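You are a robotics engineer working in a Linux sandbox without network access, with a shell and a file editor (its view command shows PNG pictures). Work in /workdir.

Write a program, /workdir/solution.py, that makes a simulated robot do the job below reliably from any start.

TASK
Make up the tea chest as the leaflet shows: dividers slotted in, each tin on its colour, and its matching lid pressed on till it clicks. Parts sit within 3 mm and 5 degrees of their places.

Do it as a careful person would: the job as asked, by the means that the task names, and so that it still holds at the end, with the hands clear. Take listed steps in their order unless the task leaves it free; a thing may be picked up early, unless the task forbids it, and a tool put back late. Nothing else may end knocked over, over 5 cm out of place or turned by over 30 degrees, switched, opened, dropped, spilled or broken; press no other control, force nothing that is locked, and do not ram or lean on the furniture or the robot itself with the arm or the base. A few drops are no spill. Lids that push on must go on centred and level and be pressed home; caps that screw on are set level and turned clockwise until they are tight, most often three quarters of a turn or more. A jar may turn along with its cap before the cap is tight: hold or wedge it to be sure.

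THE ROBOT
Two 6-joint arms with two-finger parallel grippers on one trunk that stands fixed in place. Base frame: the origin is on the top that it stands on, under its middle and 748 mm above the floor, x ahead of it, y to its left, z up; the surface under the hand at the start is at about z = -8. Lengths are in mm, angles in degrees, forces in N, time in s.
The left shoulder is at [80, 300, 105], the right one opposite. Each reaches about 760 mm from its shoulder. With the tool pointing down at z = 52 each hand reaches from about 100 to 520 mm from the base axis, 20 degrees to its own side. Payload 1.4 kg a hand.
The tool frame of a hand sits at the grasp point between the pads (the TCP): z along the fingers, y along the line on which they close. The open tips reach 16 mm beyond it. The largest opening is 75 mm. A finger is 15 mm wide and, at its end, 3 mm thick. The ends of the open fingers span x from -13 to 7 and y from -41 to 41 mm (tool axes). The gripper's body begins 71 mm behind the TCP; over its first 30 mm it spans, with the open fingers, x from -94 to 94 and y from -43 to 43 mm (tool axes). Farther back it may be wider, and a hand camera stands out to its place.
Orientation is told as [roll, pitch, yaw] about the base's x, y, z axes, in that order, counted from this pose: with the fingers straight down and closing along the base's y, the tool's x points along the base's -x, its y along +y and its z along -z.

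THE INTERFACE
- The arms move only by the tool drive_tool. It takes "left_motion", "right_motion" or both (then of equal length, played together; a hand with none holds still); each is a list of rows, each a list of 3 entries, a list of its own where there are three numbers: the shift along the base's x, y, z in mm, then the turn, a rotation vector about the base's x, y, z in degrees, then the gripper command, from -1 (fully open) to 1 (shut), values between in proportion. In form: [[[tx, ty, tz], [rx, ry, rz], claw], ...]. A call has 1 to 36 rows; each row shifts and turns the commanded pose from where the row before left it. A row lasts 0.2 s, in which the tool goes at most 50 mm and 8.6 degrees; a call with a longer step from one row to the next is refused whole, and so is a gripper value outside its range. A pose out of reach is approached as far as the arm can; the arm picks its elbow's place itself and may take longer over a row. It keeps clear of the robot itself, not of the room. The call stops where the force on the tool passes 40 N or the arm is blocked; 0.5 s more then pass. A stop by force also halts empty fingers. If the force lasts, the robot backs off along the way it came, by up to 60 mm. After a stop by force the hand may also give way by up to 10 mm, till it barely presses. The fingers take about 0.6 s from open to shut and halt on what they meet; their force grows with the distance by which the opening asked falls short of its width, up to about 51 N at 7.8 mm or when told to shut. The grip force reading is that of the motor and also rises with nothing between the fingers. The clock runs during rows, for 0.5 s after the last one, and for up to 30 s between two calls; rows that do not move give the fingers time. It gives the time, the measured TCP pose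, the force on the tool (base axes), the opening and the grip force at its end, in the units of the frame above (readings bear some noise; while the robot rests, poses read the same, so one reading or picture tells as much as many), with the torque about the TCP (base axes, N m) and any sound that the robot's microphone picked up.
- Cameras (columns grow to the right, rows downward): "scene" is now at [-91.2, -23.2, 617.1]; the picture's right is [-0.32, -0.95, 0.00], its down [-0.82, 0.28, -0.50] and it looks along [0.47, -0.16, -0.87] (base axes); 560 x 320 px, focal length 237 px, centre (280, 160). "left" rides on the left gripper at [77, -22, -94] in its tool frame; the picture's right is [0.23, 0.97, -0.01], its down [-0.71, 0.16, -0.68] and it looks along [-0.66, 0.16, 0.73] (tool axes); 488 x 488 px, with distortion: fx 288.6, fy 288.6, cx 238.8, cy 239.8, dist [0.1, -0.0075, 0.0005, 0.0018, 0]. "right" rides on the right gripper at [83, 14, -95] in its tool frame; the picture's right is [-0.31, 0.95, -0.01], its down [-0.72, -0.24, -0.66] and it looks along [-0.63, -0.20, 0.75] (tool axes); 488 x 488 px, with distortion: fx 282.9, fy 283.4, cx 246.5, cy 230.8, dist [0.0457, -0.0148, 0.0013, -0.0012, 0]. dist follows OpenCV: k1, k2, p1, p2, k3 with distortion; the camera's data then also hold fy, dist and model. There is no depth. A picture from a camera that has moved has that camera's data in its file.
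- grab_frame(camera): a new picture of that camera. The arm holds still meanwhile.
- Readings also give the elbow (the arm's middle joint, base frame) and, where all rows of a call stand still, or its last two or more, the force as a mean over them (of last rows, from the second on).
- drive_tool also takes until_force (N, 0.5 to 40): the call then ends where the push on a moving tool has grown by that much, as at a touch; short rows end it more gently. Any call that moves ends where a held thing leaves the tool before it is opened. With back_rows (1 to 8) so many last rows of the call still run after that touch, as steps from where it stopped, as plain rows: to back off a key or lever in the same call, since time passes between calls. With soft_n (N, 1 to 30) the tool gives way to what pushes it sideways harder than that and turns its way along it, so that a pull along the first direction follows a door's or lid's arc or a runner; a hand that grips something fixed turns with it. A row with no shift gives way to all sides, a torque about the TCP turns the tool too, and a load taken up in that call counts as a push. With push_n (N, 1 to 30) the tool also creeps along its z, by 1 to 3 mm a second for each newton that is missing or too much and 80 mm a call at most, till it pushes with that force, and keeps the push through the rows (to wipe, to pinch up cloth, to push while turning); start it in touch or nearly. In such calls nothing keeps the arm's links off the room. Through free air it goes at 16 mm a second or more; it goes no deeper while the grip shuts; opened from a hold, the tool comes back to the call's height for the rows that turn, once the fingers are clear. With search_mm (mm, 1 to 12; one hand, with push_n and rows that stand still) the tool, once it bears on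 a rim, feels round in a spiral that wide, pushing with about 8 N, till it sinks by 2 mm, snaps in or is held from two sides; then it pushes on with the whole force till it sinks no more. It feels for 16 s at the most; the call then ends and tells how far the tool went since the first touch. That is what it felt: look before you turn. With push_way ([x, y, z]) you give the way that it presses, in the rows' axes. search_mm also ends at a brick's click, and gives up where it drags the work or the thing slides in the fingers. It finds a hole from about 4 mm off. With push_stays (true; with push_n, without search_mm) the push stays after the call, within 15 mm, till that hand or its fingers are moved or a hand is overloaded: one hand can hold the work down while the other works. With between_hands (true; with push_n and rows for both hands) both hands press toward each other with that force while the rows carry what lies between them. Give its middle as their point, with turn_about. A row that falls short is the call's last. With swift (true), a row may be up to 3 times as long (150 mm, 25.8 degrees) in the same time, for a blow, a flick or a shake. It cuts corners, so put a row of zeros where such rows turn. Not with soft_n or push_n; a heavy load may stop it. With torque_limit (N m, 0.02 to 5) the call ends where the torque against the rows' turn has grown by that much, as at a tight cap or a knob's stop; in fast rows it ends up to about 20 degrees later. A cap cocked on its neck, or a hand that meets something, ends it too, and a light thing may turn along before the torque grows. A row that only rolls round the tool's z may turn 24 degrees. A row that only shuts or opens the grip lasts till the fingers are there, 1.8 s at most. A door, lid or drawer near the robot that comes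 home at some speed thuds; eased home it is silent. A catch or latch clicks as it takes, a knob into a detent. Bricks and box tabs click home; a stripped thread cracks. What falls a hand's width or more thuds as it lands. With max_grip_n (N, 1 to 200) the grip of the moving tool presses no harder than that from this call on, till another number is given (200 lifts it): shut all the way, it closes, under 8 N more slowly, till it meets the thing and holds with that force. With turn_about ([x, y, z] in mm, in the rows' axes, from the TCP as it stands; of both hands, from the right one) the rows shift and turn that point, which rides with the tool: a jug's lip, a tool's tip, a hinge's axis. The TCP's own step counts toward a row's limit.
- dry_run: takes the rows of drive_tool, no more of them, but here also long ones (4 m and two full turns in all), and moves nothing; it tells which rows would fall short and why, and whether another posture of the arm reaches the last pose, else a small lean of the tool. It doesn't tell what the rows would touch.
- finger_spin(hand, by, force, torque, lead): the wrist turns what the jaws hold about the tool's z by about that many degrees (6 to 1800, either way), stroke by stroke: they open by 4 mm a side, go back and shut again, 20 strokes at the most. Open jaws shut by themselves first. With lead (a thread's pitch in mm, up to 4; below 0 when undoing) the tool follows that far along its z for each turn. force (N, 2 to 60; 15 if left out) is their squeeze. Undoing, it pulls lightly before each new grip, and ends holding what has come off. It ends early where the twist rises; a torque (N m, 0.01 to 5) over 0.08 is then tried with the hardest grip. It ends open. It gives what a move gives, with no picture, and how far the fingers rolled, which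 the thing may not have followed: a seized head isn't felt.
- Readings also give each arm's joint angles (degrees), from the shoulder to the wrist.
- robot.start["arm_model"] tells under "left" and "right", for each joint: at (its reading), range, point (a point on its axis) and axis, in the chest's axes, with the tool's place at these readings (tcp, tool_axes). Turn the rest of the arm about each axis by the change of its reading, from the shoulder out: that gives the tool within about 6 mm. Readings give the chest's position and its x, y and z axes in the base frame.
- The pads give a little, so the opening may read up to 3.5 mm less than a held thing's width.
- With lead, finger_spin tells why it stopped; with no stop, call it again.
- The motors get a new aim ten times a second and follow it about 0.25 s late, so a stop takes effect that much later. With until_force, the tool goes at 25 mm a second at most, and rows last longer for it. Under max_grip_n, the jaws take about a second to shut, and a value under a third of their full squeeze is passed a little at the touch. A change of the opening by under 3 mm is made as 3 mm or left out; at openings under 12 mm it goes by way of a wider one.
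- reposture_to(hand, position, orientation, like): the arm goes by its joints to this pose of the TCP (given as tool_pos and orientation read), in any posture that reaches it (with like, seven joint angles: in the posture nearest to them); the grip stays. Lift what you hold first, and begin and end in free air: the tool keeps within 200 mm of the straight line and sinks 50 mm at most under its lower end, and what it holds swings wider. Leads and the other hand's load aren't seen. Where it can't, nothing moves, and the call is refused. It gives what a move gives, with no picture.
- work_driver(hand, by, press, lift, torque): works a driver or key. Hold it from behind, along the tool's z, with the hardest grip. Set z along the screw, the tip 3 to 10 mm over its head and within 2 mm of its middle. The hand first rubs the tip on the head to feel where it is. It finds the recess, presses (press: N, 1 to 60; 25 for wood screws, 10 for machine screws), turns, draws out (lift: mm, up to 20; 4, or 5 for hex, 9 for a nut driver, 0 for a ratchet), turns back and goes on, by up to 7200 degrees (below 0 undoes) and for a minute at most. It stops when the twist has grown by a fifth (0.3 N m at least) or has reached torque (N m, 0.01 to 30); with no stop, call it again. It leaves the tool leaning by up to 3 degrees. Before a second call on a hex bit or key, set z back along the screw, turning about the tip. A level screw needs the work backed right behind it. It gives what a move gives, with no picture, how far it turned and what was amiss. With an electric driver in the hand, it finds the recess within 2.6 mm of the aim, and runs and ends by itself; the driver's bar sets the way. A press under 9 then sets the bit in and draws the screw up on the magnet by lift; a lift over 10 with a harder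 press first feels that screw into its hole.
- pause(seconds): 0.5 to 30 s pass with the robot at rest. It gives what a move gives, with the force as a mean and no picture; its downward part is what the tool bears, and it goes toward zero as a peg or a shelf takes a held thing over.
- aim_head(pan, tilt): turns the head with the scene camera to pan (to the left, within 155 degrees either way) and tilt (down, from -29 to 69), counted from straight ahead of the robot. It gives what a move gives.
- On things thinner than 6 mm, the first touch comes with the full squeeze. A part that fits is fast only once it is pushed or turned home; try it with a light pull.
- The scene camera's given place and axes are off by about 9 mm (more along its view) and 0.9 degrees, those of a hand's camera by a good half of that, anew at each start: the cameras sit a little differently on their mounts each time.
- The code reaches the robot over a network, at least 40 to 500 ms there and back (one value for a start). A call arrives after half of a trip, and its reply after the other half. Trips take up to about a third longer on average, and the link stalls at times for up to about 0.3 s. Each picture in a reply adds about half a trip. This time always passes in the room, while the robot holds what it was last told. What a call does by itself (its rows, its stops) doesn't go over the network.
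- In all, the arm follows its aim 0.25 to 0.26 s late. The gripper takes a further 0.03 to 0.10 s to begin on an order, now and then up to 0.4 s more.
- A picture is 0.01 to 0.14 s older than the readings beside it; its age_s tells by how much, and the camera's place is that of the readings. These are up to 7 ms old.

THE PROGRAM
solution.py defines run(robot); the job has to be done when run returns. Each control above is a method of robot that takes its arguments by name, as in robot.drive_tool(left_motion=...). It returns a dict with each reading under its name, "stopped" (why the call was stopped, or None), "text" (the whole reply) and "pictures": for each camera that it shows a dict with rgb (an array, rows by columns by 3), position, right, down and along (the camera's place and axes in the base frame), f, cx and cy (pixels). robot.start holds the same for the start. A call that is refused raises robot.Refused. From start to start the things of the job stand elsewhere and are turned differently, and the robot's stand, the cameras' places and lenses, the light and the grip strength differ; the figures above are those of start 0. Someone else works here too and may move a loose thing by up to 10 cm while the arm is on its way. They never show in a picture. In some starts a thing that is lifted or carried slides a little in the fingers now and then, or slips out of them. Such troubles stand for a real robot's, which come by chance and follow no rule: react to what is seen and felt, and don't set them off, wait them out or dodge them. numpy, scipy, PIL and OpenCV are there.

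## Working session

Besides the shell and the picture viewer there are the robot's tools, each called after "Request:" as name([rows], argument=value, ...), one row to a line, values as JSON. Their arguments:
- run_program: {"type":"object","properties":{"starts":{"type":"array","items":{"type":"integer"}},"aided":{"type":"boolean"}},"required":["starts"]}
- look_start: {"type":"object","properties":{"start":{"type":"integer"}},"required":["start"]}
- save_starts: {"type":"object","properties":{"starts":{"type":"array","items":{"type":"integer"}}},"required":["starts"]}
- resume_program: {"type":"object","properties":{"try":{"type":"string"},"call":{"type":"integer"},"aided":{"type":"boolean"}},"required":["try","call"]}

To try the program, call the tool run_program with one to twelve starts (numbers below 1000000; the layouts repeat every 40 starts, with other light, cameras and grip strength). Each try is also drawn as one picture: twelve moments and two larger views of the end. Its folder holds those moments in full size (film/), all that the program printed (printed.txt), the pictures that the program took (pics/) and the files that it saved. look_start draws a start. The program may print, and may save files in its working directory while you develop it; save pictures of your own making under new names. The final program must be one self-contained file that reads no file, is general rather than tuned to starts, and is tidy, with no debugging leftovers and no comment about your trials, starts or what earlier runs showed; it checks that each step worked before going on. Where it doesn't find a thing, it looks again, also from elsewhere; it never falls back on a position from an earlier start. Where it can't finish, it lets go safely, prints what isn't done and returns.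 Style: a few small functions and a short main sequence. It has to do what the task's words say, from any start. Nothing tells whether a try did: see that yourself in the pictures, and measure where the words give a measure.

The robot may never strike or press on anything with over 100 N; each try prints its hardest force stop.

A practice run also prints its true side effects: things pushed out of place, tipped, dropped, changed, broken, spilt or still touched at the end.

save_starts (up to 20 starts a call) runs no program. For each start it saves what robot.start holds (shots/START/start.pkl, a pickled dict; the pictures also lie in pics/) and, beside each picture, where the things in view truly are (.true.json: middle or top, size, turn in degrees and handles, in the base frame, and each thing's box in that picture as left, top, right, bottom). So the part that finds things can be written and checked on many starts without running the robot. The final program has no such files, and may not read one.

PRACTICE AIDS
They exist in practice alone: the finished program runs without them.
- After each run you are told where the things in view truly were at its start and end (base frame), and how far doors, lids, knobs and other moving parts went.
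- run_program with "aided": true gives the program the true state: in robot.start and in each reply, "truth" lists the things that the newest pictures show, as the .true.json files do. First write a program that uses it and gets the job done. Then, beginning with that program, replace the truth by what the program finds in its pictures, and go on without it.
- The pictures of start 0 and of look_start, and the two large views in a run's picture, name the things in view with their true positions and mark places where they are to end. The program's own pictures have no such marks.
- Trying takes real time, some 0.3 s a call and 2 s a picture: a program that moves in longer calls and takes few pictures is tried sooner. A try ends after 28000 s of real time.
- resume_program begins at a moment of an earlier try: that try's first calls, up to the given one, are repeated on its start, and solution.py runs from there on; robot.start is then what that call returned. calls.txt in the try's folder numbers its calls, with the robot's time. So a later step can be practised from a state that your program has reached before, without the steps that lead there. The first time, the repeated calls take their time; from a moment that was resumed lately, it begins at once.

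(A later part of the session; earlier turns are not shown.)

```bash
cd /workdir/src; cat s8_job.py
```

```text
from s7_plan import *  #DEV


# ---------------------------------------------------------------- handling the parts

def look_again(bench, arm, thing):
    """Brings the thing's pose up to date from close by; gives the picture."""
    view = arm.look()
    found = lengthwise(view, thing, refit(bench, view, thing), 5.0)
    if found.score < 0.5:
        bench.lose(thing)
        scan(bench, view)
        raise Setback("it is no longer where it was")
    thing.pose, thing.readings = found.pose, found.readings
    return view


def take_hold(bench, arm, seat, thing, grip):
    """Comes down on the thing, checking on the way that it is still there and the right one, and grips it."""
    bench.use(arm)
    grip = best_spin(arm, thing, grip, bench.obstacles(thing))
    arm.set_jaws(FULL_OPENING)
    bench.travel(arm, arm.joints_near(backed_off(thing.pose @ grip, 75)))
    scan(bench, look_again(bench, arm, thing), 330.0)
    if thing is not (seat.thing or stock(bench).get(seat)):
        raise Setback("from close by, it is not the part that is wanted")
    grip = best_spin(arm, thing, grip, bench.obstacles(thing), arm.tool)
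    arm.slide(backed_off(thing.pose @ grip, 34))
    look_again(bench, arm, thing)
    tool = thing.pose @ grip
    arm.set_jaws(thing.width + 11)
    arm.settle(backed_off(tool, 22), 1.5, 4.0, 2.0)
    arm.slide(tool, 0.3)
    arm.settle(tool, 1.2, 1.5, 1.5)
    if (arm.tool - tool)[2, 3] > 4.5:
        raise arm.balked("the fingers did not get down beside it")
    arm.set_jaws(0.0)
    if abs(arm.opening + 1.5 - thing.width) > 3:
        raise arm.balked("the fingers did not get it")
    bench.loose = [other for other in bench.loose if other is not thing]
    pose = undo(arm.tool) @ thing.pose
    pose = frame(pose[:3, 3] * [1, 0, 1], ry(rotvec((pose @ grip)[:3, :3])[1]) @ grip[:3, :3].T)
    arm.held = arm.gripped = thing.posed(pose)
    arm.clicked = False


def check_hold(arm, view, screens=(), turned=1.0):
    """Measures how the held thing sits between the fingers, where it may have slid or, if it was pushed, turned."""
    thing, flat = arm.held.posed(arm.tool @ arm.gripped.pose), arm.held.kind in DIVIDER_HALF
    lever, play = thing.pose[:3, 3] - move(arm.tool, PAD), 0.5 if flat else 0.02
    steady, slid = (doubt_of(np.array([shift, 0.5, shift]), np.array([play, degrees, play]), lever, arm.tool[:3, :3])
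                    for shift, degrees in ((1.0, 1.6 * play), (5.5 / turned, (2.5 if flat else 5.0) * turned)))
    found = lengthwise(view, thing, thing, 3.0).fitted(view, steady, screens, 2)
    found = lengthwise(view, thing, second_opinion(view, thing, found, slid, screens, 0.045 if flat else 0.1), 3.0)
    if found.score < 0.25 or arm.opening < thing.width - 4.5 + flat * 1.5:
        raise Setback("it does not sit well in the fingers")
    arm.held = found.posed(undo(arm.tool) @ found.pose)
    if length(found.cloud() - thing.cloud()).max() > 4:
        arm.gripped = arm.held


def let_go(arm):
    """Opens the fingers a little and draws them back."""
    width, arm.held = min(arm.opening + 2, arm.held.width if arm.held else FULL_OPENING), None
    arm.set_jaws(width + 8)
    arm.slide(backed_off(arm.tool, 50))


def set_down(bench, arm, place):
    tool = place.pose @ best_spin(arm, place, undo(arm.held.pose), bench.obstacles())
    bench.travel(arm, arm.joints_near(raised(tool, 45)))
    arm.settle(raised(tool, 4), 3.0, 3.0, 3.0)
    arm.slide(raised(tool, -3), 0.0)
    bench.loose.append(arm.load.posed(frame((arm.load.middle - place.middle) * [1, 1, 0]) @ place.pose))
    let_go(arm)


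def draw_near(bench, arm, thing):
    """Hooks the shut fingers over the far side of a part that lies too far off for a grip, and pulls it in."""
    out = unit((thing.middle - arm_base(arm.hand)) * [1, 1, 0])
    tip = thing.middle * [1, 1, 0] + (thing.width / 2 + 12) * out + (thing.cloud()[:, 2].max() - 6) * UP
    tools = frame(tip, rz(np.arctan2(out[1], out[0])) @ ry(127 * DEGREE) @ rz(np.array([95, -95]) * DEGREE)) @ frame(-FINGERTIP)
    costs = pose_costs(arm, tools, -9, bench.obstacles(thing))
    if costs.min() >= NO_WAY:
        raise Setback("it lies out of reach")
    tool, pull = tools[costs.argmin()], frame(-50 * out)
    bench.use(arm)
    arm.set_jaws(0.0)
    bench.travel(arm, arm.joints_near(raised(tool, 35)))
    for pose in (tool, pull @ tool, raised(pull @ tool, 50)):
        arm.slide(pose, 0.0)
    thing.pose = pull @ thing.pose


# ---------------------------------------------------------------- putting the parts in

ENTRY = {"long": RIM, "short": RIM, "tin": DIVIDER_HEIGHT, "lid": TIN_HEIGHT - LID_SEAT}


def register(bench, view, screens=()):
    """Corrects the view's pose by the chest in it; gives the transform from true poses to those that the arm reads."""
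    chest = bench.sight_chest(view, screens=screens)
    if chest.score < 0.55:
        chest = max(chest, bench.sight_chest(view, 5.0, 1.2, screens, 8), key=lambda found: found.score)
    if chest.score < 0.45:
        raise Setback("the chest does not show")
    misreading = chest.pose @ undo(bench.chest.pose)
    view.pose = undo(misreading) @ view.pose
    return misreading


def sight_seated(bench, view, seat, thing, screens=()):
    """The part in this seat, where a registered view shows it."""
    screens = solids_of([bench.chest] + bench.parts(seat.thing)) + list(screens)
    goal, shift = seat.goal(bench.chest), 2.0 if seat.kind in ROUND else 0.4
    thing = thing.posed(frame((thing.middle - goal.middle) * [1, 1, 0]) @ goal.pose)
    thing.snug = seat.kind == "lid"
    found = upright_fit(view, thing, shift, screens)
    found.snug = thing.snug = seat.clicked
    return second_opinion(view, thing, found, doubt_of(np.array([shift, shift, 3]), 2 + 2 * shift), screens, 0.1)


def surroundings(bench, seat):
    return solids_of([bench.chest] + bench.parts(seat.below and seat.below.thing))


def take_aim(bench, arm, seat, spin):
    """Looks at the held part and its seat together; gives the tool's pose for the seated part."""
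    view = arm.look()
    check_hold(arm, view, surroundings(bench, seat))
    misreading, goal = register(bench, view, arm.load.solids()), seat.goal(bench.chest).pose
    if seat.kind == "lid":
        tin = sight_seated(bench, view, seat.below, seat.below.thing, arm.load.posed(undo(misreading) @ arm.load.pose).solids())
        goal[:3, 3] = (tin if tin.score > 0.45 and lean(tin.pose) < 0.5 * DEGREE else seat.below.thing).at(LID_SEAT * UP)
    return misreading @ goal @ spin @ undo(arm.held.pose)


def line_up(bench, arm, seat, spin, height, shift=np.zeros(3)):
    """Holds the part exactly over its seat at this height; gives the tool's pose for the seated part."""
    for _ in range(4):
        tool, before = frame(shift) @ take_aim(bench, arm, seat, spin), arm.motors
        arm.settle(raised(tool, height), 0.45, 1.8, 2.0 if seat.kind in ROUND else 0.3, arm.held.pose[:3, 3])
        if np.abs(arm.motors - before).max() < (0.8 if seat.kind == "tin" else 0.3) * DEGREE:
            break
    return tool


def height_over(arm, tool):
    return (arm.load.pose - tool @ arm.held.pose)[2, 3]


def start_in(bench, arm, seat, spin):
    """Lowers the part past the mouth of its seat. Where it catches, it turns in the fingers, which tells what to mend."""
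    entry, depth, shift = ENTRY[seat.kind] * Thing.scale, 4.5 if seat.kind == "lid" else 8.0, np.zeros(3)
    for sideways in (0, 0, 1.2, -1.2, 0, 2, -2):
        tool = line_up(bench, arm, seat, spin, entry + 4, shift + sideways * arm.tool[:3, 1])
        before = arm.held.cloud()
        arm.sink(height_over(arm, tool) - entry + depth)
        check_hold(arm, arm.look(), surroundings(bench, seat), 2.5)
        risen = (arm.load.cloud() - move(arm.tool, before))[:, 2]
        if np.ptp(risen) < depth and height_over(arm, tool) < entry - depth / 2:
            return tool
        if np.ptp(risen) >= depth:
            shift += unit((arm.load.cloud()[risen.argmax()] - arm.load.middle) * [1, 1, 0]) * (1.8 if seat.kind == "lid" else -1.2)
        elif seat.kind == "short":
            shift -= 1.2 * unit(arm.tool[:3, 0] * [1, 1, 0])
        arm.slide(raised(arm.tool, depth + 10), 0.0)
        best_spin(arm, seat.goal(bench.chest), undo(arm.held.pose), bench.obstacles())
    raise Setback("it catches on the mouth of its seat")


def slot_divider(bench, arm, seat, spin):
    for _ in range(3):
        tool = start_in(bench, arm, seat, spin)
        arm.slide(tool, 0.0)
        for force in (2, 7, 15):
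            if height_over(arm, tool) > 0.8:
                arm.press(force, PAD)
        if height_over(arm, tool) < 5:
            return
        arm.slide(raised(tool, 60))
        check_hold(arm, arm.look(), turned=5.0)
    raise Setback("it sticks in its slots")


def ease_down(arm, tool, foot):
    """Sets a tin gently on the floor, with its foot, a point of the tool, where this pose has it."""
    arm.settle(arm.hovering(tool, 3.5), 0.4, 1.5, 2.0, foot)
    arm.sink(move(arm.tool - tool, foot)[2] + 0.7, 1)


def centre(bench, arm, seat):
    """Lets a tin, held by its body or its lid, stand free, and shifts it till it stands in the middle of its cell."""
    goal = seat.goal(bench.chest)
    seat.thing = arm.held.posed(goal.pose)
    for tolerance in (1.1, 1.2, 1.4):
        arm.set_jaws(seat.thing.width + 8)
        view = arm.look()
        found = sight_seated(bench, view, seat, arm.load.posed(undo(register(bench, view)) @ arm.load.pose))
        error = (found.middle - goal.middle) * [1, 1, 0]
        if length(error) < tolerance or found.score < 0.42:
            return
        tool, foot = frame(-error) @ arm.tool, move(undo(arm.tool), arm.load.at(-seat.position[2] * UP))
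        arm.set_jaws(0.0)
        arm.slide(raised(tool, 5), 0.0)
        ease_down(arm, tool, foot)


def stand_tin(bench, arm, seat, spin):
    arm.slide(raised(line_up(bench, arm, seat, spin, DIVIDER_HEIGHT * Thing.scale + 8), 5))
    ease_down(arm, take_aim(bench, arm, seat, spin), arm.held.pose[:3, 3])
    centre(bench, arm, seat)


def press_till_click(arm, point, forces):
    for force in forces:
        if not arm.clicked:
            arm.press(force, point)


def press_lid(bench, arm, seat, spin):
    start_in(bench, arm, seat, spin)
    press_till_click(arm, arm.held.middle, (7, 14, 21))
    if arm.clicked:
        centre(bench, arm, seat)


def leave(bench, arm, seat):
    """Lets go of the part in its seat."""
    seat.thing = arm.held.posed(seat.goal(bench.chest).pose)
    seat.outlook = arm, backed_off(arm.tool, 50)
    seat.clicked |= seat.kind == "lid" and arm.clicked
    let_go(arm)


def put_in(bench, arm, seat):
    """Takes the held part to its seat and leaves it there."""
    goal = seat.goal(bench.chest)
    grip = best_spin(arm, goal, undo(arm.held.pose), bench.obstacles())
    bench.travel(arm, arm.joints_near(raised(goal.pose @ grip, ENTRY[seat.kind] + 28)))
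    arm.slide(raised(goal.pose @ grip, ENTRY[seat.kind] + 15))
    {"tin": stand_tin, "lid": press_lid}.get(seat.kind, slot_divider)(bench, arm, seat, grip @ arm.held.pose)
    leave(bench, arm, seat)


def push_home(arm, seat):
    """Presses on the middle of the lid with the shut fingers."""
    start, tool = arm.tool, frame(seat.thing.at(LID_HEIGHT * UP), arm.tool[:3, :3]) @ frame(-FINGERTIP)
    arm.set_jaws(0.0)
    arm.settle(raised(tool, 8), 1.5, 3.0, 5.0)
    arm.clicked = False
    try:
        arm.sink(9)
        press_till_click(arm, FINGERTIP, (10, 20, 28, 34))
    finally:
        seat.clicked = arm.clicked
    arm.slide(start)


# ---------------------------------------------------------------- the job

def fetch(bench, seat):
    """Brings the seat's part one leg nearer: into the seat, or to a place where it can be gripped anew."""
    for missing in bench.empty_seats():
        found = stock(bench)
        confusable = seat in found and missing.kind == seat.kind in ROUND and found[seat].misfits[missing.colour] < 1.5
        if missing not in found and (missing is seat or confusable):
            search(bench, missing)
    thing = stock(bench).get(seat)
    if not thing:
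        raise Setback("it has not been found")
    way, arm = min(((length(thing.middle - arm_base(arm.hand)), arm) for arm in bench.arms), key=lambda pair: pair[0])
    if way > 640 and grip_costs(bench, thing, bench.obstacles(thing)).min() >= NO_WAY:
        return draw_near(bench, arm, thing)
    arm, grip, stopover = plan(bench, thing, seat)
    take_hold(bench, arm, seat, thing, grip)
    arm.slide(raised(arm.tool, 50))
    check_hold(arm, arm.look())
    if stopover:
        set_down(bench, arm, stopover)
    else:
        put_in(bench, arm, seat)


def inspect(bench, seat):
    """Looks at the part in its seat; gives how far it is from its place."""
    arm, tool = seat.outlook
    bench.use(arm)
    if length(offset(arm.tool, tool)) > 12:
        bench.travel(arm, arm.joints_near(tool))
    arm.set_jaws(FULL_OPENING)
    view = arm.look()
    register(bench, view)
    found = sight_seated(bench, view, seat, seat.thing)
    if found.score < 0.4 and not seat.clicked:
        bench.lose(seat.thing)
        seat.thing = None
        raise Setback("it is not in its seat")
    seat.thing = found
    return found.middle - seat.goal(bench.chest).middle


def mend(bench, seat):
    """Presses a lid that has not clicked, shifts an upright tin, and takes anything else for a loose part again."""
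    if seat.kind == "lid" and not seat.clicked and lean(seat.thing.pose) < 9 * DEGREE:
        push_home(bench.busy, seat)
        if seat.clicked:
            return
    if seat.clicked or (seat.kind == "tin" and lean(seat.thing.pose) < 3.5 * DEGREE):
        arm, grip, _ = plan(bench, seat.thing, seat)
        take_hold(bench, arm, seat, seat.thing, grip)
        centre(bench, arm, seat)
        leave(bench, arm, seat)
    else:
        bench.loose.append(seat.thing)
        seat.thing = None


def recover(bench, seat):
    """Gets the hand clear after a setback; what it still holds is set down in a free place."""
    arm, goal = bench.busy, seat.goal(bench.chest)
    over_seat = arm.held and length((arm.load.middle - goal.middle)[:2]) < 15
    if over_seat and (seat.thing or arm.clicked or arm.opening < 1.5):
        return leave(bench, arm, seat)
    if arm.held and arm.opening < 1.5:
        bench.lose(arm.load)
    elif arm.held:
        arm.slide(raised(arm.tool, 40))
        return set_down(bench, arm, resting_place(bench, arm))
    let_go(arm)


def persist(step, *arguments):
    """Tries a step up to three times."""
    for _ in range(3):
        try:
            return step(*arguments)
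        except TROUBLES as setback:
            print(f"Setback in {step.__name__}: {setback}")


def fill(bench, seat, tolerance=1.8):
    """Works on one seat till a look shows its part in place."""
    seat.done, upset, setbacks = False, False, []
    for _ in range(14):
        try:
            if upset:
                recover(bench, seat)
                upset = False
            if not seat.thing:
                fetch(bench, seat)
            if seat.thing:
                error = inspect(bench, seat)
                if length(error) < tolerance and lean(seat.thing.pose) < 3.5 * DEGREE and (seat.kind != "lid" or seat.clicked):
                    seat.done = True
                    return
                mend(bench, seat)
                tolerance = min(tolerance + 0.2, 2.7)
        except TROUBLES as setback:
            upset, setbacks = True, setbacks + [str(setback)]
            if setbacks.count(setbacks[-1]) > 3:
                break
    if upset:
        persist(recover, bench, seat)


def run(robot):
    bench = Bench(robot)
    persist(calibrate, bench)
    persist(take_stock, bench, 28)
    for _, seats in itertools.groupby(bench.seats, lambda seat: seat.kind):
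        for seat in 2 * list(seats):
            if not seat.done and (not seat.below or seat.below.thing):
                fill(bench, seat)
    for seat in bench.seats:
        if seat.clicked:
            fill(bench, seat)
    persist(bench.park, bench.busy)
    print("Not done:", [seat.name for seat in bench.seats if not seat.done])
```

```bash
cd /workdir/src; cat s5_arm.py s7_plan.py
```

```text
from s4_find import *  #DEV


# ---------------------------------------------------------------- driving an arm

FRICTION = np.array([0.6, 1.55, 1.1, 1.0, 1.0, 0.9]) * DEGREE
STIFFNESS = np.array([80, 80, 80, 10, 10, 10]) * 1000.0
SHOULDER = np.eye(6)[1]


class Arm:
    """One arm. Its joints are given as they truly stand; bias and base tell how its readings differ from that.

    Friction holds a joint till its aim leads it by some angle. The leads that steady moves need and the kicks that
    short pulses need, one for each way, are learnt as the arm moves."""

    def __init__(self, robot, hand):
        self.robot, self.hand = robot, hand
        self.bias, self.base = np.zeros(6), np.eye(4)
        self.mount = undo(read_pose(robot.start, hand)) @ View(robot.start["pictures"][hand]).pose
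        self.grey = np.full(3, 0.5)
        self.leads, self.kicks = np.array([-FRICTION, FRICTION]), np.array([FRICTION, FRICTION]) * 1.4
        self.claw, self.held, self.gripped, self.clicked = -1.0, None, None, False
        self.bound_for, self.dead_ends = np.eye(4), []
        self.read(robot.start)
        self.aim = self.motors

    def read(self, reply):
        self.reply, self.opening, self.motors = reply, reply[self.hand + "_opening"], read_joints(reply, self.hand)
        self.clicked |= "click" in reply["text"] or "snap" in reply["text"]

    @property
    def q(self):
        return self.motors + self.bias

    @property
    def tool(self):
        return self.tool_at(self.q)

    @property
    def load(self):
        """The held thing in the base frame."""
        return self.held.posed(self.tool @ self.held.pose)

    @property
    def slack(self):
        """The aim at which no joint pulls against its friction."""
        return self.motors + self.leads.mean(0)

    def tool_at(self, q):
        return self.base @ forward(self.hand, q)[0]

    def joints_for(self, tool):
        return inverse(self.hand, undo(self.base) @ tool)

    def joints_near(self, tool):
        """The joints for the pose, which is drawn in towards the arm's foot if the arm can't stretch so far."""
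        inward = unit((arm_base(self.hand) - tool[:3, 3]) * [1, 1, 0])
        motors = self.joints_for(frame(np.outer(np.arange(80), inward)) @ tool) - self.bias
        return motors[np.argmax(np.minimum(motors[:, 2] - JOINT_LOW[2], JOINT_HIGH[3] - motors[:, 3]) > 2.5 * DEGREE)] + self.bias

    def wake(self):
        """Makes the commanded pose known, since rows only tell its changes."""
        reply = self.robot.pause(seconds=0.5)
        self.aim = read_joints(reply, self.hand)
        position, orientation, joints = (reply[self.hand + name] for name in ("_tool_pos", "_orientation", "_joint angles"))
        try:
            self.read(self.robot.reposture_to(hand=self.hand, position=position, orientation=orientation, like=joints))
        except self.robot.Refused:
            self.read(reply)

    def send(self, aims):
        """Commands the motors to the aims, one row each unless the step is too long for that."""
        aims = np.clip(aims, JOINT_LOW + DEGREE, JOINT_HIGH - DEGREE)
        poses, rows = forward(self.hand, np.vstack([self.aim, aims]))[0], []
        for step in map(offset, poses, poses[1:]):
            count = int(max(length(step[:3]) / 48, length(step[3:]) / (8.3 * DEGREE))) + 1
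            rows += [[(step[:3] / count).tolist(), (step[3:] / count / DEGREE).tolist(), self.claw]] * count
        self.aim = aims[-1]
        for first in range(0, len(rows), 36):
            try:
                self.read(self.robot.drive_tool(**{self.hand + "_motion": rows[first:first + 36]}))
                stopped = self.reply["stopped"]
            except self.robot.Refused:
                stopped = "a move was refused"
            if stopped or "out of reach" in self.reply["text"]:
                self.wake()
                if stopped or np.abs(self.motors - aims[-1]).max() > 4 * DEGREE:
                    raise self.balked(stopped or "a pose was out of reach")
                break

    def balked(self, reason):
        """A setback that makes the pose for which the arm was bound less likely to be chosen again."""
        self.dead_ends.append(self.bound_for)
        return Setback(reason)

    def follow(self, path, learn=0.7):
        """Moves along the joint path, each joint led against its friction, and leaves the joints slack at its end."""
        path = np.clip(np.vstack([self.q, path]) - self.bias, JOINT_LOW + 2.5 * DEGREE, JOINT_HIGH - 2.5 * DEGREE)
        ways = np.sign(np.diff(path, axis=0)) * (np.ptp(path, axis=0) > 0.12 * DEGREE)
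        aims = path[1:] + self.leads.mean(0) + ways * np.ptp(self.leads, axis=0) / 2
        self.send([*aims, aims[-1], aims[-1], path[-1] + self.leads.mean(0)])
        missed = np.clip(path[-1] - self.motors, -0.5 * DEGREE, 0.5 * DEGREE)
        self.leads = np.clip(self.leads + learn * missed * [ways[-1] < 0, ways[-1] > 0],
                             [-2 * FRICTION, -0.2 * FRICTION], [0.2 * FRICTION, 2 * FRICTION])

    def glide(self, waypoints, step=22.0, learn=0.5):
        """Moves through the joint waypoints with a soft start and end; step is the mean length of a row."""
        knots = np.vstack([self.q, waypoints])
        marks = np.r_[0, np.cumsum(length(np.diff(knots, axis=0) * [400, 300, 200, 160, 200, 130]) + 1e-6)]
        shares = np.linspace(0, np.pi, int(marks[-1] / step + np.sqrt(marks[-1]) / 4) + 2)[1:]
        path = [np.interp((1 - np.cos(shares)) / 2 * marks[-1], marks, joint) for joint in knots.T]
        self.follow(np.transpose(path), learn)

    def slide(self, tool, learn=0.6):
        """Moves the tool slowly along a straight line."""
        start, twist = self.tool, offset(self.tool, tool)
        self.glide([self.joints_near(nudged(start, share * twist)) for share in (0.25, 0.5, 0.75, 1.0)], 9.0, learn)

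    def hovering(self, tool, height):
        """The pose from which the tool gets to the given one by sinking this far."""
        q = self.joints_for(tool)
        return self.tool_at(q + SHOULDER * height / jacobian(self.hand, q, tool[:3, 3])[2, 1])

    def sink(self, depth, pushes=5):
        """Lowers the tool this far, or till it rests on something. Only the shoulder turns; friction holds the rest."""
        angle = -depth / jacobian(self.hand, self.q, self.tool[:3, 3])[2, 1]
        goal, lead = self.motors[1] + angle, np.ptp(self.leads[:, 1]) / 2
        self.send(self.slack + np.outer(lead + np.linspace(0, angle, int(abs(depth) / 3) + 2), SHOULDER))
        for _ in range(pushes):
            if goal - self.motors[1] > 0.12 * DEGREE:
                self.send([self.aim + SHOULDER * np.clip(goal - self.motors[1], 0.25 * DEGREE, 0.45 * DEGREE)] * 2)
        self.send(np.linspace(self.aim, self.slack, 3)[1:])

    def pulse(self, turns):
        """Turns joints by fractions of a degree: a short kick moves them less than a steady lead would."""
        before, slack, ways = self.motors, self.slack, np.array([turns < 0, turns > 0])
        self.send([slack + np.sign(turns) * (self.kicks * ways).sum(0) + turns * [2, 1.2, 1.2, 1.7, 1.9, 1.9], slack + turns])
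        short = (turns - self.motors + before) * np.sign(turns)
        self.kicks = np.clip(self.kicks + 0.9 * short * ways, 0.5 * FRICTION, 2.6 * FRICTION)

    def settle(self, tool, across=0.8, height=2.0, yaw=1.0, point=np.zeros(3)):
        """Brings a point of the tool to its place in the given pose, to within so many mm and degrees."""
        joints, ways = [1, 3, 4, 5], [0, 1, 2, 5]
        for attempt in range(14):
            here = self.tool @ frame(point)
            twist = offset(here, tool @ frame(point))
            if attempt < 3 and (length(twist[:3]) > 4.5 or length(twist[3:5]) > 1.2 * DEGREE):
                self.slide(tool)
                continue
            levers = jacobian(self.hand, self.q, here[:3, 3])[np.ix_(ways, joints)]
            turns = np.linalg.solve(levers, twist[ways])
            turns *= np.abs(turns) > [height / abs(levers[2, 0]), across / 260, across / 190, yaw * DEGREE]
            if not turns.any() or twist[2] < -5:
                return
            self.pulse(np.clip(turns, -DEGREE, DEGREE) @ np.eye(6)[joints])

    def press(self, force, point):
        """Bears straight down on what lies just under this point of the tool, then eases off."""
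        lever = jacobian(self.hand, self.q, move(self.tool, point))[2]
        touching = self.slack + SHOULDER * (np.ptp(self.leads[:, 1]) / 2 - 4.0 / lever[1])
        ramp = np.r_[0, 0, np.linspace(0, 1, int(force / 4) + 2), 1, 1]
        self.send(touching - np.outer(ramp, force * lever / STIFFNESS))
        self.send(np.linspace(self.aim, self.slack, 4)[1:])

    def set_jaws(self, opening):
        self.claw = float(np.clip(1 - 2 * opening / 76, -1, 1))
        self.send([self.aim] * 2)

    def look(self, past_fingers=True):
        view = View(self.robot.grab_frame(camera=self.hand)["pictures"][self.hand])
        view.pose, view.grey = self.tool @ self.mount, self.grey
        if past_fingers:
            view.mask_own_hand(self.tool, self.opening)
        return view

    def would_show(self, cameras, points, reach, steepness, margin=4):
        """For each camera pose, which of the points would show beside the fingers, near and from steeply enough above."""
        view = View(self.robot.start["pictures"][self.hand])
        view.pose = np.eye(4)
        view.mask_own_hand(undo(self.mount), self.opening)
        view.usable = cv2.erode(view.usable, np.ones((2 * margin + 1,) * 2), borderValue=0)
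        ways = points - cameras[:, None, :3, 3]
        return view.shows(ways @ cameras[:, :3, :3]) & (length(ways) < reach) & (unit(ways)[..., 2] < -steepness)

    def measure_mount(self, view):
        """Where the camera sits on the hand, by the open fingers in its picture, and how well they matched."""
        doubt = doubt_of(7, 0.3, self.tool[:3, 3] - view.eye)
        found, share = fit(view, lambda pose: carried(pose, finger_edges(self.opening)), self.tool, doubt, 8)
        return undo(found) @ view.pose, share


def joint_margin(q):
    return np.minimum(q - JOINT_LOW, JOINT_HIGH - q).min(-1)


def ball_gap(tools, balls, solids, far):
    """The least gap between the solids and balls that ride on the tool, for each of its poses."""
    centres = balls[:, :3] @ np.swapaxes(tools[..., :3, :3], -1, -2) + tools[..., None, :3, 3]
    return np.minimum((distance(centres, solids, far + balls[:, 3].max()) - balls[:, 3]).min(-1), far)


def body_gap(arm, q, opening, solids, far=30.0):
    """The least gap that the arm, short of its fingers, keeps from the solids and its camera from its upper arm."""
    (centres, radii), tools = link_balls(arm.hand, q), arm.tool_at(q)
    links = (distance(centres[..., 4:, :], solids, far + radii.max()) - radii[4:]).min(-1)
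    own = (length(centres[..., :7, :] - (tools @ arm.mount)[..., None, :3, 3]) - radii[:7]).min(-1) - 20
    return np.minimum(np.minimum(links, own), ball_gap(tools, hand_balls(opening, arm.mount[:3, 3]), solids, far))


def keep_out_gap(arm, q, opening):
    """The gap between the hand and the room that it may not enter: round the pole, the feet, its shoulder and the parked arm."""
    idle, tools = -SIDE[arm.hand], forward(arm.hand, q - arm.bias)[0]
    solids = [drum(42, -30, 600), drum(58, -30, 62)]
    solids += [drum(90, 110, 500, *([60, 300 * idle] + reach * rz(idle * PARKING_SWING)[:2, 0])) for reach in (60, 140, 220)]
    for x, y, _ in map(arm_base, SIDE):
        solids += [block((x - 50, y - 107, -30), (x + 38, y + 107, 60)), drum(53, -30, 135, x, y)]
    balls = np.vstack([finger_balls(opening), hand_balls(opening, arm.mount[:3, 3])])
    swung = undo(frame(arm_base(arm.hand), rz(q[..., 0]))) @ tools
    return np.minimum(ball_gap(tools, balls, solids, 30.0), ball_gap(swung, balls, [block((0, -16, -55), (65, 16, 30))], 30.0))


def arm_gap(arm, q, solids, far=30.0):
    """The least gap between the solids and the whole arm with what it holds."""
    balls = finger_balls(arm.opening)
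    if arm.held:
        balls = np.vstack([balls, np.pad(arm.held.cloud()[::2], ((0, 0), (0, 1)))])
    return np.minimum(ball_gap(arm.tool_at(q), balls, solids, far), body_gap(arm, q, arm.opening, solids, far))
from s6_room import *  #DEV


# ---------------------------------------------------------------- choosing grips

PAD, TIP_CORNERS = np.array([-1.0, 0.0, 9.0]), np.array([[-4.9, 0, 16], [FINGER_FRONT, 0, 16]])
FINGERTIP = TIP_CORNERS.mean(0)
TIP_HEIGHT = {"long": 21.0, "short": 21.0, "tin": 40.0, "lid": 1.2}
TILTS = np.array([-55, -45, -35, -25, -15, -7, 0, 6, 12, 17, 22, 27, 32, 38, 45, 52, 58]) * DEGREE
GRIP_PLACES = {"long": (0, 28.5, -28.5), "short": (-23,), "tin": (0,), "lid": (0,)}
REGRIP_COST, NO_WAY = 2.5, 1e3


def grips(kind):
    """Tool poses in the part's frame, tilted about the line on which the fingers close. Round parts go any way up."""
    pads = [frame(Thing.scale * np.array([place, 0, TIP_HEIGHT[kind]]) + ((TIP_CORNERS - PAD) @ ry(tilt))[:, 2].max() * UP, ry(-tilt))
            for place in GRIP_PLACES[kind] for tilt in TILTS]
    if kind in ROUND:
        top = HEIGHT[kind] * Thing.scale * UP
        pads += [frame(top, rx(np.pi)) @ pad for pad in pads]
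        pads += [frame(top / 2, ry(tilt * DEGREE)) for tilt in (-120, -105, -90, -75, 75, 90, 105, 120)]
    return np.array(pads) @ frame(axes=DOWN) @ frame(-PAD)


def spins(kind, count=24):
    """The turns about its own z that leave a part as it is."""
    count = count if kind in ROUND else 2
    return frame(axes=rz(np.arange(count) * 2 * np.pi / count))


def backed_off(tools, way):
    """The tool drawn back, halfway between straight up and along its fingers."""
    return frame(way * unit(UP - tools[..., :3, 2])) @ tools


def pose_costs(arm, tools, width, obstacles):
    """How awkward it is to take up or set down a thing this wide with the tool in each of the poses."""
    ground, solids = obstacles
    q = arm.joints_for(np.array([tools, raised(tools, 22), raised(tools, 60), backed_off(tools, 50)]))
    q[1:, ..., 2] = np.maximum(q[1:, ..., 2], JOINT_LOW[2])
    margin = joint_margin(q - arm.bias) / DEGREE
    margin = np.minimum(margin[0], margin[1:].min(0) + 4)
    slant = np.arccos(np.clip(-tools[..., 2, 2], -1, 1)) / DEGREE
    costs, possible = np.full(margin.shape, NO_WAY), (margin > 3) & (slant < 64)
    if possible.any():
        q, fingers = q[:, possible], finger_balls(width + 9)
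        beside = ball_gap(arm.tool_at(q), fingers, solids, 8.0).min(0)
        below = ball_gap(tools[possible], fingers, ground, 8.0)
        body = body_gap(arm, q, width + 9, ground + solids).min(0)
        body = np.minimum(body, 5 + keep_out_gap(arm, q, width + 9).min(0))
        costs[possible] = ((slant[possible] / 24) ** 2 + (6 / margin[possible]) ** 2 + (15 * DEGREE / q[0, :, 2]) ** 2
                           + ((8 - beside) / 7) ** 4 + (np.maximum(22 - body, 0) / 13) ** 3 + 0.1 * q[0, :, 5] ** 2
                           + NO_WAY * ((beside < -3) | (below < -3.5) | (body < 1)))
    for dead_end in arm.dead_ends:
        costs += 6 * np.exp(-(((tools - dead_end) / [0.45, 0.45, 0.45, 45]) ** 2).sum((-2, -1)))
    return costs


def grip_costs(bench, thing, obstacles):
    """For each arm and each grip, the cost at the best spin of the thing."""
    tools = thing.pose @ spins(thing.kind) @ grips(thing.kind)[:, None]
    return np.array([pose_costs(arm, tools, thing.width, obstacles).min(1) for arm in bench.arms])


def best_spin(arm, thing, grip, obstacles, like=None):
    """The tool's pose in the thing's frame for this grip, spun the handiest way or much like a given pose."""
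    options = spins(thing.kind, 72) @ grip
    costs = pose_costs(arm, thing.pose @ options, thing.width, obstacles)
    if costs.min() >= NO_WAY:
        raise Setback("there is no room for the hand")
    if like is not None:
        costs += 3 * length((thing.pose @ options - like)[:, :3, 1])
    arm.bound_for = thing.pose @ options[costs.argmin()]
    return options[costs.argmin()]


def free_spots(bench, kind, solids, count=8):
    """Level places with room for a part: first those that both arms reach well, then those handy for either."""
    local = lattice(np.arange(-330, 100, 12), np.arange(-520, 521, 12))
    room = DIVIDER_HALF.get(kind, 30.0)
    spots = on_ground(bench.chest, local[np.abs(board_margin(local)) > 34])
    gaps = distance(spots + 8 * UP, solids)
    spots, gaps = spots[gaps > min(room + 8, 42)], gaps[gaps > min(room + 8, 42)]
    reaches = np.array([length((spots - arm_base(hand))[:, :2]) for hand in SIDE])
    chosen = []
    for awkward in itertools.islice(itertools.cycle([reaches.max(0), np.abs(reaches[0] - 300), reaches.max(0), np.abs(reaches[1] - 300)]), count):
        taken = sum(1e3 * (length(spots - spot) < 60) for spot in chosen)
        chosen.append(spots[np.argmin(awkward - 2 * np.minimum(gaps, 70) + taken)])
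    return chosen


def stopovers(bench, thing, solids):
    """Batches of poses in which the thing could be set down for a new grip: standing, then on its side."""
    spots = free_spots(bench, thing.kind, solids)
    yaws = bench.chest.pose[:3, :3] @ rz(np.arange(8) * np.pi / 4)
    standing = [thing.posed(frame(spot, yaw)) for spot in spots for yaw in yaws[:1 if thing.kind in ROUND else 4]]
    yield [stop for stop in standing if distance(stop.cloud(), solids).min() > 8]
    if thing.kind in ROUND:
        yield [thing.posed(frame(spot + thing.width / 2 * UP, yaw @ rx(np.pi / 2)) @ frame(-thing.height / 2 * UP))
               for spot in spots[:4] for yaw in yaws]


def resting_place(bench, arm):
    """The handiest free place for what the arm holds."""
    obstacles, options = bench.obstacles(), spins(arm.held.kind) @ undo(arm.held.pose)
    return min(itertools.chain(*stopovers(bench, arm.held, obstacles[1])),
               key=lambda place: pose_costs(arm, place.pose @ options, place.width, obstacles).min() + 9 * place.on_side)


def plan(bench, thing, seat):
    """The first leg of the cheapest way to the seat: the arm, the grip, and the stopover if one is needed."""
    obstacles = bench.obstacles(thing)
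    places = [seat.goal(bench.chest), thing]
    costs = [grip_costs(bench, place, obstacles) for place in places]
    costs[0] = 1.5 * costs[0] + NO_WAY * (grips(thing.kind)[:, 0, 2] > np.sin(40 * DEGREE))
    for batch in itertools.chain([[]], stopovers(bench, thing, obstacles[1])):
        places += batch
        costs += [grip_costs(bench, place, obstacles) for place in batch]
        legs = np.array(costs)[:, None] + np.array(costs) + REGRIP_COST
        onward = np.r_[0.0, np.full(len(places) - 1, np.inf)]
        for _ in range(3):
            onward = np.minimum(onward, (legs.min((2, 3)) + onward).min(1))
        if onward[1] < min(costs[0].min() + costs[1].min() + REGRIP_COST * (2 + 2 * bool(batch)), NO_WAY):
            break
    if onward[1] >= NO_WAY:
        raise Setback("no grip leads to the seat")
    onward[1] = np.inf
    stop, arm, grip = np.unravel_index(np.argmin(legs[1] + onward[:, None, None]), legs[1].shape)
    return bench.arms[arm], grips(thing.kind)[grip], places[stop] if stop else None
```

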